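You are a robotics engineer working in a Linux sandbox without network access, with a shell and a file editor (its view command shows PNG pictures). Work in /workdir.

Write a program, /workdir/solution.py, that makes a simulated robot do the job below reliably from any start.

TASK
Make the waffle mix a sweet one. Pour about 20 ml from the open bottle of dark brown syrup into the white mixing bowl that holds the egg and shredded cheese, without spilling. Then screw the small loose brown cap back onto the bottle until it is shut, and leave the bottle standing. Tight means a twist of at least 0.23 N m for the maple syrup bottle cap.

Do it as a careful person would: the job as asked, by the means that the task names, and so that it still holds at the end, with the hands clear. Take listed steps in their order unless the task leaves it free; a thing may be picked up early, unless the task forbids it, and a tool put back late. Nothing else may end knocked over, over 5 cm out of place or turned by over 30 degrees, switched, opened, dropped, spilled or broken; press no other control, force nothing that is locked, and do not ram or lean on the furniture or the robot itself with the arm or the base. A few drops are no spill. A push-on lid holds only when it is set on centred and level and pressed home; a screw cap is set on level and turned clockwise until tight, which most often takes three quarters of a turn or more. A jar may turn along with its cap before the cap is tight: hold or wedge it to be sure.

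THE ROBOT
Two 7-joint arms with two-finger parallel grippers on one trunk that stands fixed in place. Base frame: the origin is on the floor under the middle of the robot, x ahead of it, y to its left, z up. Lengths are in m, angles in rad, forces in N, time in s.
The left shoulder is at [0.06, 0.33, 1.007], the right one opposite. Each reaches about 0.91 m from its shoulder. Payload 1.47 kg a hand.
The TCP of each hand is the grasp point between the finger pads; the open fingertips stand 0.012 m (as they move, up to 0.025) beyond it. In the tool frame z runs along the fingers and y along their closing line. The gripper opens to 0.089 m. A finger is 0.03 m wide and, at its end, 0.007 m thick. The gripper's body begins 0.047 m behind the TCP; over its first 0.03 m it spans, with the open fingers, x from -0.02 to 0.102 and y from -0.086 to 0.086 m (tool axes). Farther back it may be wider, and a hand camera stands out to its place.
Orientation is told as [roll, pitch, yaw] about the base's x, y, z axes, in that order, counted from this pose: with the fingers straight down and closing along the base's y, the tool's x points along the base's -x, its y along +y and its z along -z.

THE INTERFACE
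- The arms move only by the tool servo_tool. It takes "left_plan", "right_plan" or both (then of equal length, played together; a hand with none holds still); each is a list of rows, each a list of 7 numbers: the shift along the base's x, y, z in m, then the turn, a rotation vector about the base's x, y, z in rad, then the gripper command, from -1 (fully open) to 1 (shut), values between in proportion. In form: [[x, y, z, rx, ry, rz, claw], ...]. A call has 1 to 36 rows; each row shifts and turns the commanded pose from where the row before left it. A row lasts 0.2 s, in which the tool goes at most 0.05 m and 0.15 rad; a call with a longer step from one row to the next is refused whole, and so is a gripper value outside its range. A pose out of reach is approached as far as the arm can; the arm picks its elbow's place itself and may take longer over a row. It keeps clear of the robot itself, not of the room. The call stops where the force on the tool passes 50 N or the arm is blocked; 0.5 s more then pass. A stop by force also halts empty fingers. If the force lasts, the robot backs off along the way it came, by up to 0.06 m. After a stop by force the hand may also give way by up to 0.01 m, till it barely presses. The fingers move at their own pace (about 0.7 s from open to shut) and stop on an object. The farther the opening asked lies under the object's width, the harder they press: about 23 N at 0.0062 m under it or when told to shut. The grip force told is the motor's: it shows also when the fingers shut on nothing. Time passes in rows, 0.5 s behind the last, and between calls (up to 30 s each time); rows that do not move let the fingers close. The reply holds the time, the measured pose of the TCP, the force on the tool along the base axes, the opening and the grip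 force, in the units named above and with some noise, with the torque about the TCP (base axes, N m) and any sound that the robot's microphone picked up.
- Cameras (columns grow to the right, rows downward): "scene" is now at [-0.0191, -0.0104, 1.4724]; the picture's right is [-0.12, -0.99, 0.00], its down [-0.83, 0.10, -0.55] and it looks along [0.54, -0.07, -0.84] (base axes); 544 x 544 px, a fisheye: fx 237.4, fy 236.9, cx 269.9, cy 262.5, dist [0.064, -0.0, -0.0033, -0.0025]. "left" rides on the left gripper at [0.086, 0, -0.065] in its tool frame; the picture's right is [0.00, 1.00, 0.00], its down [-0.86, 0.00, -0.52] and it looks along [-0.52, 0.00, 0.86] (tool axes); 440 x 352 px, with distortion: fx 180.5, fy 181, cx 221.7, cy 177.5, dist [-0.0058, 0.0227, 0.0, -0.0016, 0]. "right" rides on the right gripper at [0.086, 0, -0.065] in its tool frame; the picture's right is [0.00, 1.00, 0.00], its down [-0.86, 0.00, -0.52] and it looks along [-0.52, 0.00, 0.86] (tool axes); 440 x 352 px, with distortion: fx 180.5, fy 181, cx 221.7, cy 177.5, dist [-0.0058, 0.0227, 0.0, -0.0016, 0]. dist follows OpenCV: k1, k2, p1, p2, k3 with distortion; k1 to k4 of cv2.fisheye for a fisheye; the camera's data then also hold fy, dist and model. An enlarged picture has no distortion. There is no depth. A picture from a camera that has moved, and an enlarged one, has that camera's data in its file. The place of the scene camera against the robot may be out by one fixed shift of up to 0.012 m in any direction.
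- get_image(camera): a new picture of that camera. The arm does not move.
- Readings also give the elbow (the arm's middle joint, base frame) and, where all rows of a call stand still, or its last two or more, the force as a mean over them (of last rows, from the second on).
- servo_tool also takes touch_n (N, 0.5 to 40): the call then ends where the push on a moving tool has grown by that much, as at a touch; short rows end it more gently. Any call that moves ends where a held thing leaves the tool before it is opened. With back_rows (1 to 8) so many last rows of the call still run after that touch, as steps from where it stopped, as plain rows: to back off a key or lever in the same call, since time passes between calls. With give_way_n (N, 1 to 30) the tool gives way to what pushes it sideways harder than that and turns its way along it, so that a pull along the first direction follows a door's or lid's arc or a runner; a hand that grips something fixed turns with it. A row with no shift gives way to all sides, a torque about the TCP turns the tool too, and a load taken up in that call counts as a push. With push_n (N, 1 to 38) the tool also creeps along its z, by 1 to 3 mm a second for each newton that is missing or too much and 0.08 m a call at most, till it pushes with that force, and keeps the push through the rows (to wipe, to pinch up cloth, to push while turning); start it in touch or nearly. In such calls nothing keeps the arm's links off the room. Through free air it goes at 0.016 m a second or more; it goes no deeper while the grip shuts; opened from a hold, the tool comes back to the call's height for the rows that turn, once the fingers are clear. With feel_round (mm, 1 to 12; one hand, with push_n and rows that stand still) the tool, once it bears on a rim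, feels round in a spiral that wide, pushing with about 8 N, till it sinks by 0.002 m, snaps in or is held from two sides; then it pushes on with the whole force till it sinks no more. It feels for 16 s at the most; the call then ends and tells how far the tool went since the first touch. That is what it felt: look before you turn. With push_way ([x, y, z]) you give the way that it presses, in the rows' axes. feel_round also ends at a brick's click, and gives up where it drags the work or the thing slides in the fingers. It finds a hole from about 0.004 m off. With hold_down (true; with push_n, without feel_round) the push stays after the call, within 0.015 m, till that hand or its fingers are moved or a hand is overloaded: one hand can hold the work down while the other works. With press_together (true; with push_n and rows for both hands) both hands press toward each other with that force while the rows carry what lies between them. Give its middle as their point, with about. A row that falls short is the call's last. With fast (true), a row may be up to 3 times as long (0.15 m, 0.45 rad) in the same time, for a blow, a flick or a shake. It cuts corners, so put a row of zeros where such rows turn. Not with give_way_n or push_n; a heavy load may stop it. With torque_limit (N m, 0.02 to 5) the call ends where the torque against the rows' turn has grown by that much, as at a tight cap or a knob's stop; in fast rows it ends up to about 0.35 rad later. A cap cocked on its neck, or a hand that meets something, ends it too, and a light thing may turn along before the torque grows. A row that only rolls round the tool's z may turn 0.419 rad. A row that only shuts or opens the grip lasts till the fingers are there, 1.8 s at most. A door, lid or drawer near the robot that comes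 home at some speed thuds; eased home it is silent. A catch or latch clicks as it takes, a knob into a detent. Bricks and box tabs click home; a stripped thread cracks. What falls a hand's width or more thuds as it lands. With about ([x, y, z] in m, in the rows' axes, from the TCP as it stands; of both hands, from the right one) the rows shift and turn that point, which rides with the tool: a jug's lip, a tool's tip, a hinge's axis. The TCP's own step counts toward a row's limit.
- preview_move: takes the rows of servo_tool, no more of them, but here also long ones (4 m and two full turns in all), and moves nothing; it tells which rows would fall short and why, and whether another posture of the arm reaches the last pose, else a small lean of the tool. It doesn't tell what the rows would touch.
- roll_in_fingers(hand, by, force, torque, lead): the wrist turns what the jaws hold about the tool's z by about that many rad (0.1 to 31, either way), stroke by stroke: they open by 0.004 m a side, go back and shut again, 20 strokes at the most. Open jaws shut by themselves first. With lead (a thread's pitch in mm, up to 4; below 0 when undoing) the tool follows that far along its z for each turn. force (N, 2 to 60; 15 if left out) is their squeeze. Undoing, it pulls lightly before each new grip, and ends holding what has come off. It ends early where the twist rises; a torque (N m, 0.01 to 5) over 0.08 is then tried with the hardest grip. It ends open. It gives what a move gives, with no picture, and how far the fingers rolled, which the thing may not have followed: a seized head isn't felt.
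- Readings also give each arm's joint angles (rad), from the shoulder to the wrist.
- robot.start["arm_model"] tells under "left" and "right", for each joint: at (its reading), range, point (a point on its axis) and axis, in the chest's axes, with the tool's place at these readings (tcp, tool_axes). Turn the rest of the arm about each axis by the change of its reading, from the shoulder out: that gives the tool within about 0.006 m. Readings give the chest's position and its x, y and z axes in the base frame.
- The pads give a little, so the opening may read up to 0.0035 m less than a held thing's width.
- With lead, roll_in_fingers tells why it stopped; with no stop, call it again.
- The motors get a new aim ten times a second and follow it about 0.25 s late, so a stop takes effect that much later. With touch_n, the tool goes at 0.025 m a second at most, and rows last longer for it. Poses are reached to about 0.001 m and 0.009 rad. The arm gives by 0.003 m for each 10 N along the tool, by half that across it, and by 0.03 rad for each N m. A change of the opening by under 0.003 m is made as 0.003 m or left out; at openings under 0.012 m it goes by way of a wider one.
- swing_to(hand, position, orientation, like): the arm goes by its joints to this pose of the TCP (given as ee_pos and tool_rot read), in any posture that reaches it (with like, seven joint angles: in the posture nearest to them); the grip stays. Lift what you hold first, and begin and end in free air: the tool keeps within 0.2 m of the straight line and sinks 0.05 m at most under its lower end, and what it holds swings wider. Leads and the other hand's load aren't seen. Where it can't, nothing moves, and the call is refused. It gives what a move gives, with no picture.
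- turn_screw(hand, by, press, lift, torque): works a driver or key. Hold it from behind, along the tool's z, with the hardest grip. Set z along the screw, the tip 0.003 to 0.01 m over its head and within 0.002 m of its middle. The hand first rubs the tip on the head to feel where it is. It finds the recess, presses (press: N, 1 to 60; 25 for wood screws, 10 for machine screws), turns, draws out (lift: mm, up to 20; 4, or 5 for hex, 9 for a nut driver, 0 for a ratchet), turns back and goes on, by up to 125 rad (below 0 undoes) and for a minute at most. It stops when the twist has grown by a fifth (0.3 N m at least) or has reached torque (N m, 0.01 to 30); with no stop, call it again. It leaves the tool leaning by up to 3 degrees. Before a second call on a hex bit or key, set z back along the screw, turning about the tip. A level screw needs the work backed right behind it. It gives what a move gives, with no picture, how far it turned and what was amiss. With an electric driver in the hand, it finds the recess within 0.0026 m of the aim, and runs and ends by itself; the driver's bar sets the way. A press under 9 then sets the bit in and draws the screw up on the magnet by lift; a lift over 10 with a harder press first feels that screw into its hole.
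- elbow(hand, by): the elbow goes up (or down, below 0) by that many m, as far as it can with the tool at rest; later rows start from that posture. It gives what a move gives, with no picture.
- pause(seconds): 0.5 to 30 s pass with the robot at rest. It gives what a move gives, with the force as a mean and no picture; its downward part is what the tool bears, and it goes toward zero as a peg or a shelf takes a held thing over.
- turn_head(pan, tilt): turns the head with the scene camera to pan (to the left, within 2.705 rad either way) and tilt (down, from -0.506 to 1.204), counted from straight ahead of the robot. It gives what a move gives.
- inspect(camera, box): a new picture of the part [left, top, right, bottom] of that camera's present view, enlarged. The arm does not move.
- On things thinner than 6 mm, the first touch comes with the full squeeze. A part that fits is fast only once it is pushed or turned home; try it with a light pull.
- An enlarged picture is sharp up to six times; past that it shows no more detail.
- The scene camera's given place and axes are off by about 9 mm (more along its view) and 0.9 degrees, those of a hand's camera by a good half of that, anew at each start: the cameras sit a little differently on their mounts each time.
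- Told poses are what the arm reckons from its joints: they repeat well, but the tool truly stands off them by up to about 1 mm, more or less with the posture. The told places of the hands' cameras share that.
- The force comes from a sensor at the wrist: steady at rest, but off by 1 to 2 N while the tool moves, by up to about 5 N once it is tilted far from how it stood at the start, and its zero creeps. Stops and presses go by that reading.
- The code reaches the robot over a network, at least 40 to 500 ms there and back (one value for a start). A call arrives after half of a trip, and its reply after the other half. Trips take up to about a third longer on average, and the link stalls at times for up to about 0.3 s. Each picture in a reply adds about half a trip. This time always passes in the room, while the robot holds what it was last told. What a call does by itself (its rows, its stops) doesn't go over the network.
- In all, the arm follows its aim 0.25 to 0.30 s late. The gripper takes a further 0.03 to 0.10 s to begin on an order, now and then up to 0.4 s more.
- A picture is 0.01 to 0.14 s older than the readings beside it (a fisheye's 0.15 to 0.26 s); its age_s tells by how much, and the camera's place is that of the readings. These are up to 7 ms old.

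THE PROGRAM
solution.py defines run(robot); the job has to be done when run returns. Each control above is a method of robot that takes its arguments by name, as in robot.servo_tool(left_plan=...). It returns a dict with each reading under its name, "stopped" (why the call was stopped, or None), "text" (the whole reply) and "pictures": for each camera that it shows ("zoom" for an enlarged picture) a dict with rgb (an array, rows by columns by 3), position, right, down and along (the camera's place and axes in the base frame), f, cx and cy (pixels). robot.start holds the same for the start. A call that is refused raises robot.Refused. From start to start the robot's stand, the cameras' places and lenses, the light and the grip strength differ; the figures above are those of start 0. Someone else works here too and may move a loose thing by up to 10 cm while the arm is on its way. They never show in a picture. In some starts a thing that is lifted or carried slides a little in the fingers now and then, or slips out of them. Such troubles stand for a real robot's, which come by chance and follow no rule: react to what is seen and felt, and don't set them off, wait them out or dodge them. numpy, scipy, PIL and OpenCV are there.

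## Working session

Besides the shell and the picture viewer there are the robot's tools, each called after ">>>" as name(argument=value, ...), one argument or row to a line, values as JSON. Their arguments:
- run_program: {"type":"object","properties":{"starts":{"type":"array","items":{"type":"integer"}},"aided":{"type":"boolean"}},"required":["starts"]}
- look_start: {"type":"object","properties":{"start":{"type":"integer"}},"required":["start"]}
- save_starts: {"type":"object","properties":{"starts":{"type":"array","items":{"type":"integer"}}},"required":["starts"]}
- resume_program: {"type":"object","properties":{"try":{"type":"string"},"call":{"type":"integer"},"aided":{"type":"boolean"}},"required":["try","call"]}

Start 0 reads:
time_s: 0.0
left_ee_pos: [0.3051, 0.0978, 1.2878]
left_tool_rot: [0.002, 0.002, 0.002]
left_force: [0.0, 0.0, 0.0]
left_ft_torque: [0.0, 0.0, 0.0]
left_opening: 0.0887
left_finger_force: 0.0
left_joint angles: [0.74, -0.187, 0.014, 1.265, 0.003, 2.065, -2.386]
left_elbow: [0.0569, 0.331, 1.3052]
right_ee_pos: [0.3642, -0.1439, 1.2575]
right_tool_rot: [0.0, 0.0, 0.002]
right_force: [0.0, 0.0, 0.0]
right_ft_torque: [0.0, 0.0, 0.0]
right_opening: 0.0887
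right_finger_force: 0.1
right_joint angles: [1.066, -0.227, -0.398, 1.391, -0.094, 1.96, -2.499]
right_elbow: [0.0691, -0.356, 1.3028]
chest position: [-0.0001, -0.0001, 1.0068]
chest axes: [[1.0, 0.0, 0.0], [0.0, 1.0, 0.0], [0.0, 0.0, 1.0]]
head pan, tilt: [-0.126, 0.995]
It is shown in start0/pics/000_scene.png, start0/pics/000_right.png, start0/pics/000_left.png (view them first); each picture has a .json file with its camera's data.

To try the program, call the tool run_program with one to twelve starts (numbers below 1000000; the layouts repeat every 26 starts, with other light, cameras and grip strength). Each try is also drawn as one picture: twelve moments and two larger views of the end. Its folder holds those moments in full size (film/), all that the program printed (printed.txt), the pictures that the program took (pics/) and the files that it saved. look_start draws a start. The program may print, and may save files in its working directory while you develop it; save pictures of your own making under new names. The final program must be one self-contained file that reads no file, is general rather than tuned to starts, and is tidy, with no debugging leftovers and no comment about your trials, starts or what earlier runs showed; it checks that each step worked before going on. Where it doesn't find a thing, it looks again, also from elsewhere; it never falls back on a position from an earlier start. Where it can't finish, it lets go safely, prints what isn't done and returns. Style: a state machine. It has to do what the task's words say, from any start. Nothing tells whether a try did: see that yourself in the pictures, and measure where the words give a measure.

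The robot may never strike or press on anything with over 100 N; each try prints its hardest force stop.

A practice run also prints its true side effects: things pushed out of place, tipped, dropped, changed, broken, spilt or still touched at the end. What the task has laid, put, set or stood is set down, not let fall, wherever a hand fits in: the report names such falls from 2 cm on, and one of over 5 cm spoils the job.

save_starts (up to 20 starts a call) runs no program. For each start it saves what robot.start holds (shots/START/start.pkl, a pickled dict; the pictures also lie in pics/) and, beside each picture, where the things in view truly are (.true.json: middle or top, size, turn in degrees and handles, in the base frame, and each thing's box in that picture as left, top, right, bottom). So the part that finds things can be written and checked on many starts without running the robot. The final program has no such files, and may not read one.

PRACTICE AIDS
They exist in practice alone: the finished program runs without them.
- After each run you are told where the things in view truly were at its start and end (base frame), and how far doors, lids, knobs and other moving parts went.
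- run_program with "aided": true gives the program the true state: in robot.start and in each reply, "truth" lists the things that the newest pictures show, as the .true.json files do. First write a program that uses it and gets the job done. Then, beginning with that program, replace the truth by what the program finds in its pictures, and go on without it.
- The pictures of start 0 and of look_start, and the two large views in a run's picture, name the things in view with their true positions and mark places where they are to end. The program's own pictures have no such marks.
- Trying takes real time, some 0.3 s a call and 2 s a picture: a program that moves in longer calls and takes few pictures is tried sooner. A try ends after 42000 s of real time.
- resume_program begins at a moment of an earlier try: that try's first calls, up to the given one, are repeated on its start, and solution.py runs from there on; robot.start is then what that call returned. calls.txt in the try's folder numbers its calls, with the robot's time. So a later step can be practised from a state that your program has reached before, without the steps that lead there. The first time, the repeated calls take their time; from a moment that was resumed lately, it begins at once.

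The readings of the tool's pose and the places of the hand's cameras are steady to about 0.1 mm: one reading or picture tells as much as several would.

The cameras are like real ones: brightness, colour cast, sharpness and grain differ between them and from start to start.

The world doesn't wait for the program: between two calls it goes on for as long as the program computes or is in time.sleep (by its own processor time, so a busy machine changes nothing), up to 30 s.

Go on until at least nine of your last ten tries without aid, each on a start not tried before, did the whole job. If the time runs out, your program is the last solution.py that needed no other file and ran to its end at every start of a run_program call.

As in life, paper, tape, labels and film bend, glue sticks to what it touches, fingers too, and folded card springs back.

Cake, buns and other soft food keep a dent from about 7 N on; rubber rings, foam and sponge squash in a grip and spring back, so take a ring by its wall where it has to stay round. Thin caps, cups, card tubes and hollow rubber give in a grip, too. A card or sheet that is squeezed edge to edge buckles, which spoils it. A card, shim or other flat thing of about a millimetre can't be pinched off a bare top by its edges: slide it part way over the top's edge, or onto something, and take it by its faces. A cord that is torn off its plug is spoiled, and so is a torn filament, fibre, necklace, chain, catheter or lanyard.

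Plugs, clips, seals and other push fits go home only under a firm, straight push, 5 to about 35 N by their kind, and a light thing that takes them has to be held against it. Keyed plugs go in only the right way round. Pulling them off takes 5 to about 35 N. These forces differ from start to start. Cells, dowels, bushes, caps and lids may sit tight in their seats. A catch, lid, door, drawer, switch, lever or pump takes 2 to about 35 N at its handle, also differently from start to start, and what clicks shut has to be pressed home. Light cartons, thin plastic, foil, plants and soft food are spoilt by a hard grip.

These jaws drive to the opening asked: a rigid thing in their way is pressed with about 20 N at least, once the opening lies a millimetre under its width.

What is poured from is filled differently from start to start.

```bash
cd /workdir; ls -laR . | head -50; cat start0/pics/*.json; nproc; free -g; python3 -c "import cv2, scipy, numpy; print(cv2.__version__, scipy.__version__, numpy.__version__)"; pip list 2>/dev/null
```

```text
.:
total 16
drwxr-xr-x  4 agent agent 4096 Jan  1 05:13 .
drwxr-xr-x 22 root  root  4096 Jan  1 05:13 ..
drwxr-xr-x  2 agent agent 4096 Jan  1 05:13 pics
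drwxr-xr-x  3 agent agent 4096 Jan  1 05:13 start0

./pics:
total 8
drwxr-xr-x 2 agent agent 4096 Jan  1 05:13 .
drwxr-xr-x 4 agent agent 4096 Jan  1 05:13 ..

./start0:
total 12
drwxr-xr-x 3 agent agent 4096 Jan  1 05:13 .
drwxr-xr-x 4 agent agent 4096 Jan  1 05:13 ..
drwxr-xr-x 2 agent agent 4096 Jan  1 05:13 pics

./start0/pics:
total 940
drwxr-xr-x 2 agent agent   4096 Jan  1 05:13 .
drwxr-xr-x 3 agent agent   4096 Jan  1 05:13 ..
-rw-r--r-- 1 agent agent    272 Jan  1  1970 000_left.json
-rw-r--r-- 1 agent agent 238683 Jan  1  1970 000_left.png
-rw-r--r-- 1 agent agent    272 Jan  1  1970 000_right.json
-rw-r--r-- 1 agent agent 258218 Jan  1  1970 000_right.png
-rw-r--r-- 1 agent agent    274 Jan  1  1970 000_scene.json
-rw-r--r-- 1 agent agent 436750 Jan  1  1970 000_scene.png
{"position": [0.2185, 0.0983, 1.3535], "right": [-0.0006, 1.0, 0.0019], "down": [0.8564, -0.0005, 0.5162], "along": [0.5162, 0.0019, -0.8564], "f": 180.5, "cx": 221.7, "cy": 177.5, "fy": 181.0, "dist": [-0.0058, 0.0227, 0.0, -0.0016, 0], "model": "radial", "age_s": 0.096}{"position": [0.2768, -0.1442, 1.3223], "right": [-0.001, 1.0, -0.0002], "down": [0.8561, 0.0009, 0.5168], "along": [0.5168, 0.0003, -0.8561], "f": 180.5, "cx": 221.7, "cy": 177.5, "fy": 181.0, "dist": [-0.0058, 0.0227, 0.0, -0.0016, 0], "model": "radial", "age_s": 0.097}{"position": [-0.0191, -0.0104, 1.4724], "right": [-0.1247, -0.9922, 0.0], "down": [-0.8318, 0.1045, -0.5451], "along": [0.5409, -0.068, -0.8384], "f": 237.4, "cx": 269.9, "cy": 262.5, "fy": 236.9, "dist": [0.064, -0.0, -0.0033, -0.0025], "model": "fisheye", "age_s": 0.223}2
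               total        used        free      shared  buff/cache   available
Mem:               3           0           3           0           0           3
Swap:              0           0           0
4.12.0 1.16.1 2.3.5
```

View /workdir/start0/pics/000_scene.png

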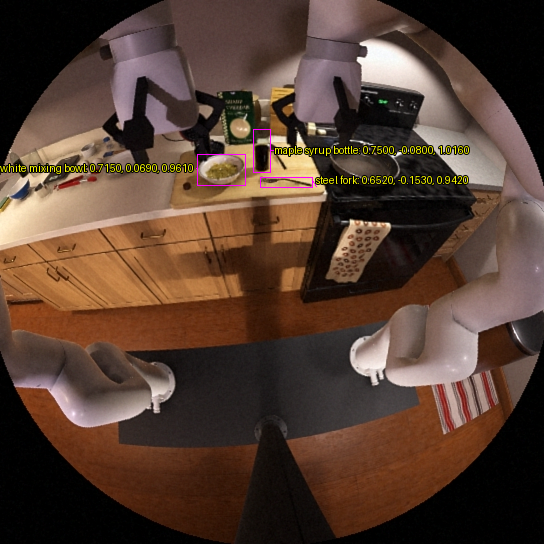

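View /workdir/start0/pics/000_right.png

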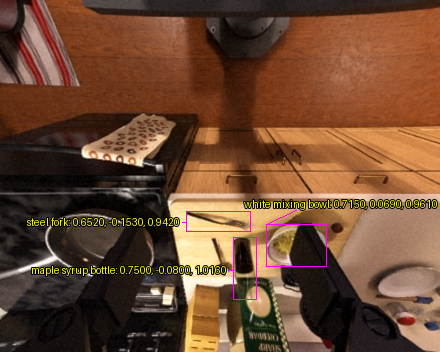

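View /workdir/start0/pics/000_left.png

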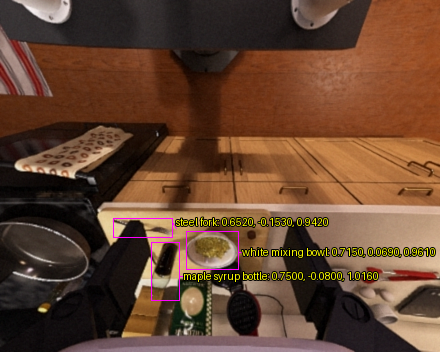

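>>> save_starts(
  starts=[0,1,2,3,4,5,6,7,8,9,10,11,12,13,14,15,16,17,18,19],
)

```text
shots/0: start.pkl, pics/000_scene.true.json, pics/000_right.true.json, pics/000_left.true.json
shots/1: start.pkl, pics/000_scene.true.json, pics/000_right.true.json, pics/000_left.true.json
shots/2: start.pkl, pics/000_scene.true.json, pics/000_right.true.json, pics/000_left.true.json
shots/3: start.pkl, pics/000_scene.true.json, pics/000_right.true.json, pics/000_left.true.json
shots/4: start.pkl, pics/000_scene.true.json, pics/000_right.true.json, pics/000_left.true.json
shots/5: start.pkl, pics/000_scene.true.json, pics/000_right.true.json, pics/000_left.true.json
shots/6: start.pkl, pics/000_scene.true.json, pics/000_right.true.json, pics/000_left.true.json
shots/7: start.pkl, pics/000_scene.true.json, pics/000_right.true.json, pics/000_left.true.json
shots/8: start.pkl, pics/000_scene.true.json, pics/000_right.true.json, pics/000_left.true.json
shots/9: start.pkl, pics/000_scene.true.json, pics/000_right.true.json, pics/000_left.true.json
shots/10: start.pkl, pics/000_scene.true.json, pics/000_right.true.json, pics/000_left.true.json
shots/11: start.pkl, pics/000_scene.true.json, pics/000_right.true.json, pics/000_left.true.json
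shots/12: start.pkl, pics/000_scene.true.json, pics/000_right.true.json, pics/000_left.true.json
shots/13: start.pkl, pics/000_scene.true.json, pics/000_right.true.json, pics/000_left.true.json
shots/14: start.pkl, pics/000_scene.true.json, pics/000_right.true.json, pics/000_left.true.json
shots/15: start.pkl, pics/000_scene.true.json, pics/000_right.true.json, pics/000_left.true.json
shots/16: start.pkl, pics/000_scene.true.json, pics/000_right.true.json, pics/000_left.true.json
shots/17: start.pkl, pics/000_scene.true.json, pics/000_right.true.json, pics/000_left.true.json
shots/18: start.pkl, pics/000_scene.true.json, pics/000_right.true.json, pics/000_left.true.json
shots/19: start.pkl, pics/000_scene.true.json, pics/000_right.true.json, pics/000_left.true.json
```

>>> look_start(
  start=1,
)

```text
time_s: 0.0
left_ee_pos: [0.2948, 0.1244, 1.3134]
left_tool_rot: [0.0, -0.002, -0.002]
left_force: [0.0, 0.0, 0.0]
left_ft_torque: [0.0, 0.0, 0.0]
left_opening: 0.0889
left_finger_force: 0.1
left_joint angles: [0.585, -0.197, 0.099, 1.175, 0.023, 2.161, -2.449]
left_elbow: [0.0521, 0.3289, 1.3049]
right_ee_pos: [0.3359, -0.201, 1.2096]
right_tool_rot: [0.0, 0.002, 0.0]
right_force: [0.0, 0.0, 0.0]
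right_ft_torque: [0.0, 0.0, 0.0]
right_opening: 0.0889
right_finger_force: 0.0
right_joint angles: [1.26, -0.559, -0.482, 1.754, -0.26, 1.883, -2.381]
right_elbow: [0.048, -0.448, 1.28]
chest position: [0.0001, 0.0001, 1.0071]
chest axes: [[1.0, -0.0002, 0.0], [0.0002, 1.0, 0.0], [0.0, 0.0, 1.0]]
head pan, tilt: [0.202, 0.749]
pictures: runs/002_start1/pics/000_scene.png, runs/002_start1/pics/000_right.png, runs/002_start1/pics/000_left.png
```

>>> save_starts(
  starts=[20,21,22,23,24,25,26,27,28,29,30,31,32,33,34,35,36,37,38,39],
)

```text
shots/20: start.pkl, pics/000_scene.true.json, pics/000_right.true.json, pics/000_left.true.json
shots/21: start.pkl, pics/000_scene.true.json, pics/000_right.true.json, pics/000_left.true.json
shots/22: start.pkl, pics/000_scene.true.json, pics/000_right.true.json, pics/000_left.true.json
shots/23: start.pkl, pics/000_scene.true.json, pics/000_right.true.json, pics/000_left.true.json
shots/24: start.pkl, pics/000_scene.true.json, pics/000_right.true.json, pics/000_left.true.json
shots/25: start.pkl, pics/000_scene.true.json, pics/000_right.true.json, pics/000_left.true.json
shots/26: start.pkl, pics/000_scene.true.json, pics/000_right.true.json, pics/000_left.true.json
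shots/27: start.pkl, pics/000_scene.true.json, pics/000_right.true.json, pics/000_left.true.json
shots/28: start.pkl, pics/000_scene.true.json, pics/000_right.true.json, pics/000_left.true.json
shots/29: start.pkl, pics/000_scene.true.json, pics/000_right.true.json, pics/000_left.true.json
shots/30: start.pkl, pics/000_scene.true.json, pics/000_right.true.json, pics/000_left.true.json
shots/31: start.pkl, pics/000_scene.true.json, pics/000_right.true.json, pics/000_left.true.json
shots/32: start.pkl, pics/000_scene.true.json, pics/000_right.true.json, pics/000_left.true.json
shots/33: start.pkl, pics/000_scene.true.json, pics/000_right.true.json, pics/000_left.true.json
shots/34: start.pkl, pics/000_scene.true.json, pics/000_right.true.json, pics/000_left.true.json
shots/35: start.pkl, pics/000_scene.true.json, pics/000_right.true.json, pics/000_left.true.json
shots/36: start.pkl, pics/000_scene.true.json, pics/000_right.true.json, pics/000_left.true.json
shots/37: start.pkl, pics/000_scene.true.json, pics/000_right.true.json, pics/000_left.true.json
shots/38: start.pkl, pics/000_scene.true.json, pics/000_right.true.json, pics/000_left.true.json
shots/39: start.pkl, pics/000_scene.true.json, pics/000_right.true.json, pics/000_left.true.json
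```

```bash
cd /workdir; ls -R shots/0; cat shots/0/pics/*.true.json; python3 -c "
import pickle
d=pickle.load(open('shots/0/start.pkl','rb'))
for k,v in d.items():
    if k=='pictures':
        for c,p in v.items():
            print(c,{a:(b if a!='rgb' else b.shape) for a,b in p.items()})
    else: print(k,v)
"
```

```text
shots/0:
pics
start.pkl

shots/0/pics:
000_left.json
000_left.png
000_left.true.json
000_right.json
000_right.png
000_right.true.json
000_scene.json
000_scene.png
000_scene.true.json
{"time_s": 0.0, "things": [{"name": "maple syrup bottle", "centre": [0.75, -0.08, 1.016], "size": [0.056, 0.056, 0.165], "yaw": -90.0, "tilt": 0, "foot_top_z": [0.934, 1.099], "box": [151, 242, 179, 299]}, {"name": "white mixing bowl", "centre": [0.715, 0.069, 0.961], "size": [0.165, 0.162, 0.053], "yaw": -90.0, "tilt": 0, "foot_top_z": [0.934, 0.987], "box": [186, 231, 238, 269]}, {"name": "steel fork", "centre": [0.652, -0.153, 0.942], "size": [0.188, 0.025, 0.016], "yaw": 74.0, "tilt": 0, "foot_top_z": [0.933, 0.95], "box": [113, 218, 172, 237]}]}{"time_s": 0.0, "things": [{"name": "maple syrup bottle", "centre": [0.75, -0.08, 1.016], "size": [0.056, 0.056, 0.165], "yaw": -90.0, "tilt": 0, "foot_top_z": [0.934, 1.099], "box": [233, 237, 256, 300]}, {"name": "white mixing bowl", "centre": [0.715, 0.069, 0.961], "size": [0.165, 0.162, 0.053], "yaw": -90.0, "tilt": 0, "foot_top_z": [0.934, 0.987], "box": [266, 224, 326, 266]}, {"name": "steel fork", "centre": [0.652, -0.153, 0.942], "size": [0.188, 0.025, 0.016], "yaw": 74.0, "tilt": 0, "foot_top_z": [0.933, 0.95], "box": [186, 211, 250, 231]}]}{"time_s": 0.0, "things": [{"name": "maple syrup bottle", "centre": [0.75, -0.08, 1.016], "size": [0.056, 0.056, 0.165], "yaw": -90.0, "tilt": 0, "foot_top_z": [0.934, 1.099], "box":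 [253, 129, 270, 172]}, {"name": "white mixing bowl", "centre": [0.715, 0.069, 0.961], "size": [0.165, 0.162, 0.053], "yaw": -90.0, "tilt": 0, "foot_top_z": [0.934, 0.987], "box": [197, 154, 245, 185]}, {"name": "steel fork", "centre": [0.652, -0.153, 0.942], "size": [0.188, 0.025, 0.016], "yaw": 74.0, "tilt": 0, "foot_top_z": [0.933, 0.95], "box": [260, 177, 312, 187]}]}stopped None
text time_s: 0.0
left_ee_pos: [0.3051, 0.0978, 1.2878]
left_tool_rot: [0.002, 0.002, 0.002]
left_force: [0.0, 0.0, 0.0]
left_ft_torque: [0.0, 0.0, 0.0]
left_opening: 0.0887
left_finger_force: 0.0
left_joint angles: [0.74, -0.187, 0.014, 1.265, 0.003, 2.065, -2.386]
left_elbow: [0.0569, 0.331, 1.3052]
right_ee_pos: [0.3642, -0.1439, 1.2575]
right_tool_rot: [0.0, 0.0, 0.002]
right_force: [0.0, 0.0, 0.0]
right_ft_torque: [0.0, 0.0, 0.0]
right_opening: 0.0887
right_finger_force: 0.1
right_joint angles: [1.066, -0.227, -0.398, 1.391, -0.094, 1.96, -2.499]
right_elbow: [0.0691, -0.356, 1.3028]
chest position: [-0.0001, -0.0001, 1.0068]
chest axes: [[1.0, 0.0, 0.0], [0.0, 1.0, 0.0], [0.0, 0.0, 1.0]]
head pan, tilt: [-0.126, 0.995]
time_s 0.0
left_ee_pos [0.3051, 0.0978, 1.2878]
left_tool_rot [0.002, 0.002, 0.002]
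left_force [0.0, 0.0, 0.0]
left_ft_torque [0.0, 0.0, 0.0]
left_opening 0.0887
left_finger_force 0.0
left_joint angles [0.74, -0.187, 0.014, 1.265, 0.003, 2.065, -2.386]
left_elbow [0.0569, 0.331, 1.3052]
right_ee_pos [0.3642, -0.1439, 1.2575]
right_tool_rot [0.0, 0.0, 0.002]
right_force [0.0, 0.0, 0.0]
right_ft_torque [0.0, 0.0, 0.0]
right_opening 0.0887
right_finger_force 0.1
right_joint angles [1.066, -0.227, -0.398, 1.391, -0.094, 1.96, -2.499]
right_elbow [0.0691, -0.356, 1.3028]
chest position [-0.0001, -0.0001, 1.0068]
chest axes [[1.0, 0.0, 0.0], [0.0, 1.0, 0.0], [0.0, 0.0, 1.0]]
head pan, tilt [-0.126, 0.995]
scene {'position': array([-0.0191, -0.0104,  1.4724]), 'right': array([-0.1247, -0.9922,  0.    ]), 'down': array([-0.8318,  0.1045, -0.5451]), 'along': array([ 0.5409, -0.068 , -0.8384]), 'f': 237.4, 'cx': 269.9, 'cy': 262.5, 'fy': 236.9, 'dist': array([ 0.064 , -0.    , -0.0033, -0.0025]), 'model': 'fisheye', 'age_s': 0.223, 'rgb': (544, 544, 3)}
right {'position': array([ 0.2768, -0.1442,  1.3223]), 'right': array([-1.e-03,  1.e+00, -2.e-04]), 'down': array([0.8561, 0.0009, 0.5168]), 'along': array([ 5.168e-01,  3.000e-04, -8.561e-01]), 'f': 180.5, 'cx': 221.7, 'cy': 177.5, 'fy': 181.0, 'dist': array([-0.0058,  0.0227,  0.    , -0.0016,  0.    ]), 'model': 'radial', 'age_s': 0.097, 'rgb': (352, 440, 3)}
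left {'position': array([0.2185, 0.0983, 1.3535]), 'right': array([-6.0e-04,  1.0e+00,  1.9e-03]), 'down': array([ 8.564e-01, -5.000e-04,  5.162e-01]), 'along': array([ 0.5162,  0.0019, -0.8564]), 'f': 180.5, 'cx': 221.7, 'cy': 177.5, 'fy': 181.0, 'dist': array([-0.0058,  0.0227,  0.    , -0.0016,  0.    ]), 'model': 'radial', 'age_s': 0.096, 'rgb': (352, 440, 3)}
arm_model {'left': {'at': [0.73932, -0.18762, 0.01449, 1.26589, 0.00314, 2.06472, -2.38552], 'range': [[-3.05433, 3.05433], [-2.02458, 2.05949], [-3.05433, 3.05433], [-0.05236, 3.15905], [-3.05433, 3.05433], [-1.65806, 3.10669], [-3.05433, 3.05433]], 'point': [[0.06, 0.33, 0.0], [0.06, 0.33, 0.0], [0.0196, 0.3668, 0.2879], [0.0572, 0.3315, 0.2976], [0.2502, 0.1496, 0.5279], [0.2502, 0.1496, 0.5279], [0.3054, 0.0976, 0.4307]], 'axis': [[0.0, 0.0, -1.0], [0.6737, 0.739, 0.0], [0.1378, -0.1256, -0.9825], [0.6842, 0.7293, 0.0027], [-0.6418, 0.6039, -0.4727], [0.6853, 0.7283, 0.0], [0.0011, -0.001, 1.0]], 'slides': [False, False, False, False, False, False, False], 'tcp': [0.3052, 0.0978, 0.2809], 'tool_axes': [[-1.0, -0.0011, 0.0011], [-0.0011, 1.0, 0.001], [-0.0011, 0.001, -1.0]]}, 'right': {'at': [1.06675, -0.22689, -0.39741, 1.39085, -0.09425, 1.95983, -2.49984], 'range': [[-3.05433, 3.05433], [-2.02458, 2.05949], [-3.05433, 3.05433], [-0.05236, 3.15905], [-3.05433, 3.05433], [-1.65806, 3.10669], [-3.05433, 3.05433]], 'point': [[0.06, -0.33, 0.0], [0.06, -0.33, 0.0], [0.0282, -0.3877, 0.2855], [0.0688, -0.3562, 0.2964], [0.3035, -0.1895, 0.4974], [0.3035, -0.1895, 0.4974], [0.3643, -0.144, 0.4003]], 'axis': [[0.0, 0.0, 1.0], [-0.8757, 0.4829, 0.0], [-0.1086, -0.1969, 0.9744], [-0.6253, 0.7755, 0.0871], [0.7409, 0.5549, 0.3784], [-0.5995, 0.8004, -0.0001], [-0.0007, -0.0006, -1.0]], 'slides': [False, False, False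, False, False, False, False], 'tcp': [0.3642, -0.1441, 0.2505], 'tool_axes': [[-1.0, -0.0011, 0.0007], [-0.0011, 1.0, -0.0006], [-0.0007, -0.0006, -1.0]]}}
```

```bash
cd /workdir; python3 -c "
import pickle,json
for s in range(40):
    d=pickle.load(open(f'shots/{s}/start.pkl','rb'))
    th={}
    for c in ['scene','left','right']:
        for t in json.load(open(f'shots/{s}/pics/000_{c}.true.json'))['things']:
            th[t['name']]=t
    print(s, d['head pan, tilt'], d['pictures']['scene']['position'], ' | '.join(f\"{n[:12]} {t['centre']} {t['size']} {t['yaw']}\" for n,t in sorted(th.items())))
"
python3 -c "
from PIL import Image
import numpy as np
for k in range(2):
    W=Image.new('RGB',(4*480,4*330))
    for i in range(16):
        s=k*16+i
        if s>=26: break
        im=Image.open(f'/workdir/shots/{s}/pics/000_scene.png')
        import json
        th=json.load(open(f'/workdir/shots/{s}/pics/000_scene.true.json'))['things']
        b=[t for t in th if 'bowl' in t['name']]
        b=b[0]['box'] if b else [250,150,290,190]
        cx,cy=(b[0]+b[2])//2,(b[1]+b[3])//2
        W.paste(im.crop((cx-120,cy-95,cx+120,cy+70)).resize((480,330),Image.LANCZOS),((i%4)*480,(i//4)*330))
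    W.save(f'/tmp/m{k}.png')
"
```

```text
0 [-0.126, 0.995] [-0.0191 -0.0104  1.4724] maple syrup  [0.75, -0.08, 1.016] [0.056, 0.056, 0.165] -90.0 | steel fork [0.652, -0.153, 0.942] [0.188, 0.025, 0.016] 74.0 | white mixing [0.715, 0.069, 0.961] [0.165, 0.162, 0.053] -90.0
1 [0.202, 0.749] [-0.0029  0.0203  1.4952] maple syrup  [0.7, -0.13, 1.016] [0.056, 0.056, 0.165] -90.0 | steel fork [0.602, -0.203, 0.942] [0.188, 0.025, 0.016] 74.0 | white mixing [0.665, 0.019, 0.961] [0.165, 0.162, 0.053] -90.0
2 [0.072, 0.641] [0.0047 0.0077 1.5064] maple syrup  [0.75, -0.13, 1.016] [0.056, 0.056, 0.165] -90.0 | white mixing [0.715, 0.019, 0.961] [0.165, 0.162, 0.053] -90.0
3 [0.065, 0.476] [0.0112 0.0074 1.5245] maple syrup  [0.75, -0.08, 1.016] [0.056, 0.056, 0.165] -90.0 | steel fork [0.652, -0.153, 0.942] [0.188, 0.025, 0.016] 74.0 | white mixing [0.715, 0.069, 0.961] [0.165, 0.162, 0.053] -90.0
4 [-0.188, 0.56] [ 0.0066 -0.0207  1.5152] maple syrup  [0.7, -0.13, 1.016] [0.056, 0.056, 0.165] -90.0 | maple syrup  [0.63, 0.15, 0.942] [0.029, 0.028, 0.016] -90.0 | steel fork [0.602, -0.203, 0.942] [0.188, 0.025, 0.016] 74.0 | white mixing [0.665, 0.019, 0.961] [0.165, 0.162, 0.053] -90.0
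5 [-0.244, 0.883] [-0.0126 -0.0222  1.4821] maple syrup  [0.75, -0.13, 1.016] [0.056, 0.056, 0.165] -90.0 | maple syrup  [0.68, 0.15, 0.942] [0.029, 0.028, 0.016] -90.0 | white mixing [0.715, 0.019, 0.961] [0.165, 0.162, 0.053] -90.0
6 [0.354, 0.414] [0.006  0.0401 1.5317] maple syrup  [0.75, -0.08, 1.016] [0.056, 0.056, 0.165] -90.0 | white mixing [0.715, 0.069, 0.961] [0.165, 0.162, 0.053] -90.0
7 [0.318, 1.058] [-0.0277  0.0243  1.4672] maple syrup  [0.7, -0.13, 1.016] [0.056, 0.056, 0.165] -90.0 | steel fork [0.602, -0.203, 0.942] [0.188, 0.025, 0.016] 74.0 | white mixing [0.665, 0.019, 0.961] [0.165, 0.162, 0.053] -90.0
8 [0.386, 0.911] [-0.0185  0.0339  1.4797] maple syrup  [0.75, -0.13, 1.016] [0.056, 0.056, 0.165] -90.0 | white mixing [0.715, 0.019, 0.961] [0.165, 0.162, 0.053] -90.0
9 [-0.354, 0.607] [-2.0000e-04 -3.7600e-02  1.5101e+00] maple syrup  [0.75, -0.08, 1.016] [0.056, 0.056, 0.165] -90.0 | maple syrup  [0.68, 0.2, 0.942] [0.029, 0.028, 0.016] -90.0 | white mixing [0.715, 0.069, 0.961] [0.165, 0.162, 0.053] -90.0
10 [0.283, 0.421] [0.0084 0.0321 1.531 ] maple syrup  [0.7, -0.13, 1.016] [0.056, 0.056, 0.165] -90.0 | maple syrup  [0.63, 0.15, 0.942] [0.029, 0.028, 0.016] -90.0 | white mixing [0.665, 0.019, 0.961] [0.165, 0.162, 0.053] -90.0
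11 [0.396, 0.831] [-0.0135  0.037   1.4872] maple syrup  [0.75, -0.13, 1.016] [0.056, 0.056, 0.165] -90.0 | steel fork [0.652, -0.203, 0.942] [0.188, 0.025, 0.016] 74.0 | white mixing [0.715, 0.019, 0.961] [0.165, 0.162, 0.053] -90.0
12 [0.389, 0.26] [0.0065 0.0446 1.5497] maple syrup  [0.75, -0.08, 1.016] [0.056, 0.056, 0.165] -90.0 | maple syrup  [0.68, 0.2, 0.942] [0.029, 0.028, 0.016] -90.0 | white mixing [0.715, 0.069, 0.961] [0.165, 0.162, 0.053] -90.0
13 [0.342, 1.011] [-0.0245  0.0276  1.4711] maple syrup  [0.7, -0.13, 1.016] [0.056, 0.056, 0.165] -90.0 | maple syrup  [0.63, 0.15, 0.942] [0.029, 0.028, 0.016] -90.0 | white mixing [0.665, 0.019, 0.961] [0.165, 0.162, 0.053] -90.0
14 [0.255, 0.408] [0.0096 0.0289 1.5323] maple syrup  [0.75, -0.13, 1.016] [0.056, 0.056, 0.165] -90.0 | white mixing [0.715, 0.019, 0.961] [0.165, 0.162, 0.053] -90.0
15 [-0.25, 0.543] [ 0.0058 -0.0275  1.5172] maple syrup  [0.75, -0.08, 1.016] [0.056, 0.056, 0.165] -90.0 | steel fork [0.652, -0.153, 0.942] [0.188, 0.025, 0.016] 74.0 | white mixing [0.715, 0.069, 0.961] [0.165, 0.162, 0.053] -90.0
16 [0.361, 0.433] [0.0053 0.0405 1.5296] maple syrup  [0.7, -0.13, 1.016] [0.056, 0.056, 0.165] -90.0 | steel fork [0.602, -0.203, 0.942] [0.188, 0.025, 0.016] 74.0 | white mixing [0.665, 0.019, 0.961] [0.165, 0.162, 0.053] -90.0
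17 [0.134, 0.918] [-0.0132  0.012   1.4791] maple syrup  [0.75, -0.13, 1.016] [0.056, 0.056, 0.165] -90.0 | steel fork [0.652, -0.203, 0.942] [0.188, 0.025, 0.016] 74.0 | white mixing [0.715, 0.019, 0.961] [0.165, 0.162, 0.053] -90.0
18 [0.005, 0.564] [8.3000e-03 6.0000e-04 1.5147e+00] maple syrup  [0.75, -0.08, 1.016] [0.056, 0.056, 0.165] -90.0 | steel fork [0.652, -0.153, 0.942] [0.188, 0.025, 0.016] 74.0 | white mixing [0.715, 0.069, 0.961] [0.165, 0.162, 0.053] -90.0
19 [0.099, 0.461] [0.0114 0.0113 1.5264] maple syrup  [0.7, -0.13, 1.016] [0.056, 0.056, 0.165] -90.0 | white mixing [0.665, 0.019, 0.961] [0.165, 0.162, 0.053] -90.0
20 [0.291, 0.532] [0.0049 0.032  1.5182] maple syrup  [0.75, -0.13, 1.016] [0.056, 0.056, 0.165] -90.0 | white mixing [0.715, 0.019, 0.961] [0.165, 0.162, 0.053] -90.0
21 [-0.248, 0.283] [ 0.0116 -0.0288  1.5469] maple syrup  [0.7, -0.13, 1.016] [0.056, 0.056, 0.165] -90.0 | maple syrup  [0.63, 0.15, 0.942] [0.029, 0.028, 0.016] -90.0 | white mixing [0.665, 0.019, 0.961] [0.165, 0.162, 0.053] -90.0
22 [0.068, 0.855] [-0.0081  0.0063  1.4847] maple syrup  [0.75, -0.13, 1.016] [0.056, 0.056, 0.165] -90.0 | white mixing [0.715, 0.019, 0.961] [0.165, 0.162, 0.053] -90.0
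23 [0.236, 0.88] [-0.0122  0.0216  1.4824] maple syrup  [0.7, -0.13, 1.016] [0.056, 0.056, 0.165] -90.0 | maple syrup  [0.63, 0.15, 0.942] [0.029, 0.028, 0.016] -90.0 | steel fork [0.602, -0.203, 0.942] [0.188, 0.025, 0.016] 74.0 | white mixing [0.665, 0.019, 0.961] [0.165, 0.162, 0.053] -90.0
24 [0.019, 0.84] [-0.0067  0.0018  1.4863] maple syrup  [0.75, -0.13, 1.016] [0.056, 0.056, 0.165] -90.0 | steel fork [0.652, -0.203, 0.942] [0.188, 0.025, 0.016] 74.0 | white mixing [0.715, 0.019, 0.961] [0.165, 0.162, 0.053] -90.0
25 [0.082, 0.728] [-0.      0.0085  1.4972] maple syrup  [0.75, -0.13, 1.016] [0.056, 0.056, 0.165] -90.0 | white mixing [0.715, 0.019, 0.961] [0.165, 0.162, 0.053] -90.0
26 [-0.194, 0.34] [ 0.0124 -0.0223  1.5404] maple syrup  [0.75, -0.08, 1.016] [0.056, 0.056, 0.165] -90.0 | maple syrup  [0.68, 0.2, 0.942] [0.029, 0.028, 0.016] -90.0 | steel fork [0.652, -0.153, 0.942] [0.188, 0.025, 0.016] 74.0 | white mixing [0.715, 0.069, 0.961] [0.165, 0.162, 0.053] -90.0
27 [0.141, 0.412] [0.012  0.0161 1.5319] maple syrup  [0.7, -0.13, 1.016] [0.056, 0.056, 0.165] -90.0 | maple syrup  [0.63, 0.15, 0.942] [0.029, 0.028, 0.016] -90.0 | white mixing [0.665, 0.019, 0.961] [0.165, 0.162, 0.053] -90.0
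28 [0.319, 0.337] [0.0086 0.0367 1.5406] maple syrup  [0.75, -0.13, 1.016] [0.056, 0.056, 0.165] -90.0 | maple syrup  [0.68, 0.15, 0.942] [0.029, 0.028, 0.016] -90.0 | white mixing [0.715, 0.019, 0.961] [0.165, 0.162, 0.053] -90.0
29 [-0.023, 0.284] [ 0.0151 -0.0027  1.5467] maple syrup  [0.75, -0.08, 1.016] [0.056, 0.056, 0.165] -90.0 | white mixing [0.715, 0.069, 0.961] [0.165, 0.162, 0.053] -90.0
30 [0.415, 0.787] [-0.0116  0.0397  1.4913] maple syrup  [0.7, -0.13, 1.016] [0.056, 0.056, 0.165] -90.0 | maple syrup  [0.63, 0.15, 0.942] [0.029, 0.028, 0.016] -90.0 | steel fork [0.602, -0.203, 0.942] [0.188, 0.025, 0.016] 74.0 | white mixing [0.665, 0.019, 0.961] [0.165, 0.162, 0.053] -90.0
31 [0.246, 0.522] [0.0066 0.0274 1.5195] maple syrup  [0.75, -0.13, 1.016] [0.056, 0.056, 0.165] -90.0 | white mixing [0.715, 0.019, 0.961] [0.165, 0.162, 0.053] -90.0
32 [0.22, 0.377] [0.0112 0.0254 1.536 ] maple syrup  [0.75, -0.08, 1.016] [0.056, 0.056, 0.165] -90.0 | maple syrup  [0.68, 0.2, 0.942] [0.029, 0.028, 0.016] -90.0 | steel fork [0.652, -0.153, 0.942] [0.188, 0.025, 0.016] 74.0 | white mixing [0.715, 0.069, 0.961] [0.165, 0.162, 0.053] -90.0
33 [0.059, 0.883] [-0.0099  0.0054  1.4823] maple syrup  [0.7, -0.13, 1.016] [0.056, 0.056, 0.165] -90.0 | maple syrup  [0.63, 0.15, 0.942] [0.029, 0.028, 0.016] -90.0 | white mixing [0.665, 0.019, 0.961] [0.165, 0.162, 0.053] -90.0
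34 [0.251, 0.745] [-0.0039  0.0251  1.4955] maple syrup  [0.75, -0.13, 1.016] [0.056, 0.056, 0.165] -90.0 | maple syrup  [0.68, 0.15, 0.942] [0.029, 0.028, 0.016] -90.0 | white mixing [0.715, 0.019, 0.961] [0.165, 0.162, 0.053] -90.0
35 [0.311, 0.965] [-0.0203  0.0263  1.4749] maple syrup  [0.75, -0.08, 1.016] [0.056, 0.056, 0.165] -90.0 | white mixing [0.715, 0.069, 0.961] [0.165, 0.162, 0.053] -90.0
36 [0.319, 0.469] [0.0059 0.0356 1.5253] maple syrup  [0.7, -0.13, 1.016] [0.056, 0.056, 0.165] -90.0 | maple syrup  [0.63, 0.15, 0.942] [0.029, 0.028, 0.016] -90.0 | steel fork [0.602, -0.203, 0.942] [0.188, 0.025, 0.016] 74.0 | white mixing [0.665, 0.019, 0.961] [0.165, 0.162, 0.053] -90.0
37 [-0.382, 0.387] [ 0.0054 -0.0431  1.5349] maple syrup  [0.75, -0.13, 1.016] [0.056, 0.056, 0.165] -90.0 | maple syrup  [0.68, 0.15, 0.942] [0.029, 0.028, 0.016] -90.0 | steel fork [0.652, -0.203, 0.942] [0.188, 0.025, 0.016] 74.0 | white mixing [0.715, 0.019, 0.961] [0.165, 0.162, 0.053] -90.0
38 [-0.063, 0.867] [-0.0089 -0.006   1.4836] maple syrup  [0.75, -0.08, 1.016] [0.056, 0.056, 0.165] -90.0 | maple syrup  [0.68, 0.2, 0.942] [0.029, 0.028, 0.016] -90.0 | white mixing [0.715, 0.069, 0.961] [0.165, 0.162, 0.053] -90.0
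39 [-0.443, 0.977] [-0.0253 -0.0364  1.4738] maple syrup  [0.7, -0.13, 1.016] [0.056, 0.056, 0.165] -90.0 | steel fork [0.602, -0.203, 0.942] [0.188, 0.025, 0.016] 74.0 | white mixing [0.665, 0.019, 0.961] [0.165, 0.162, 0.053] -90.0
```

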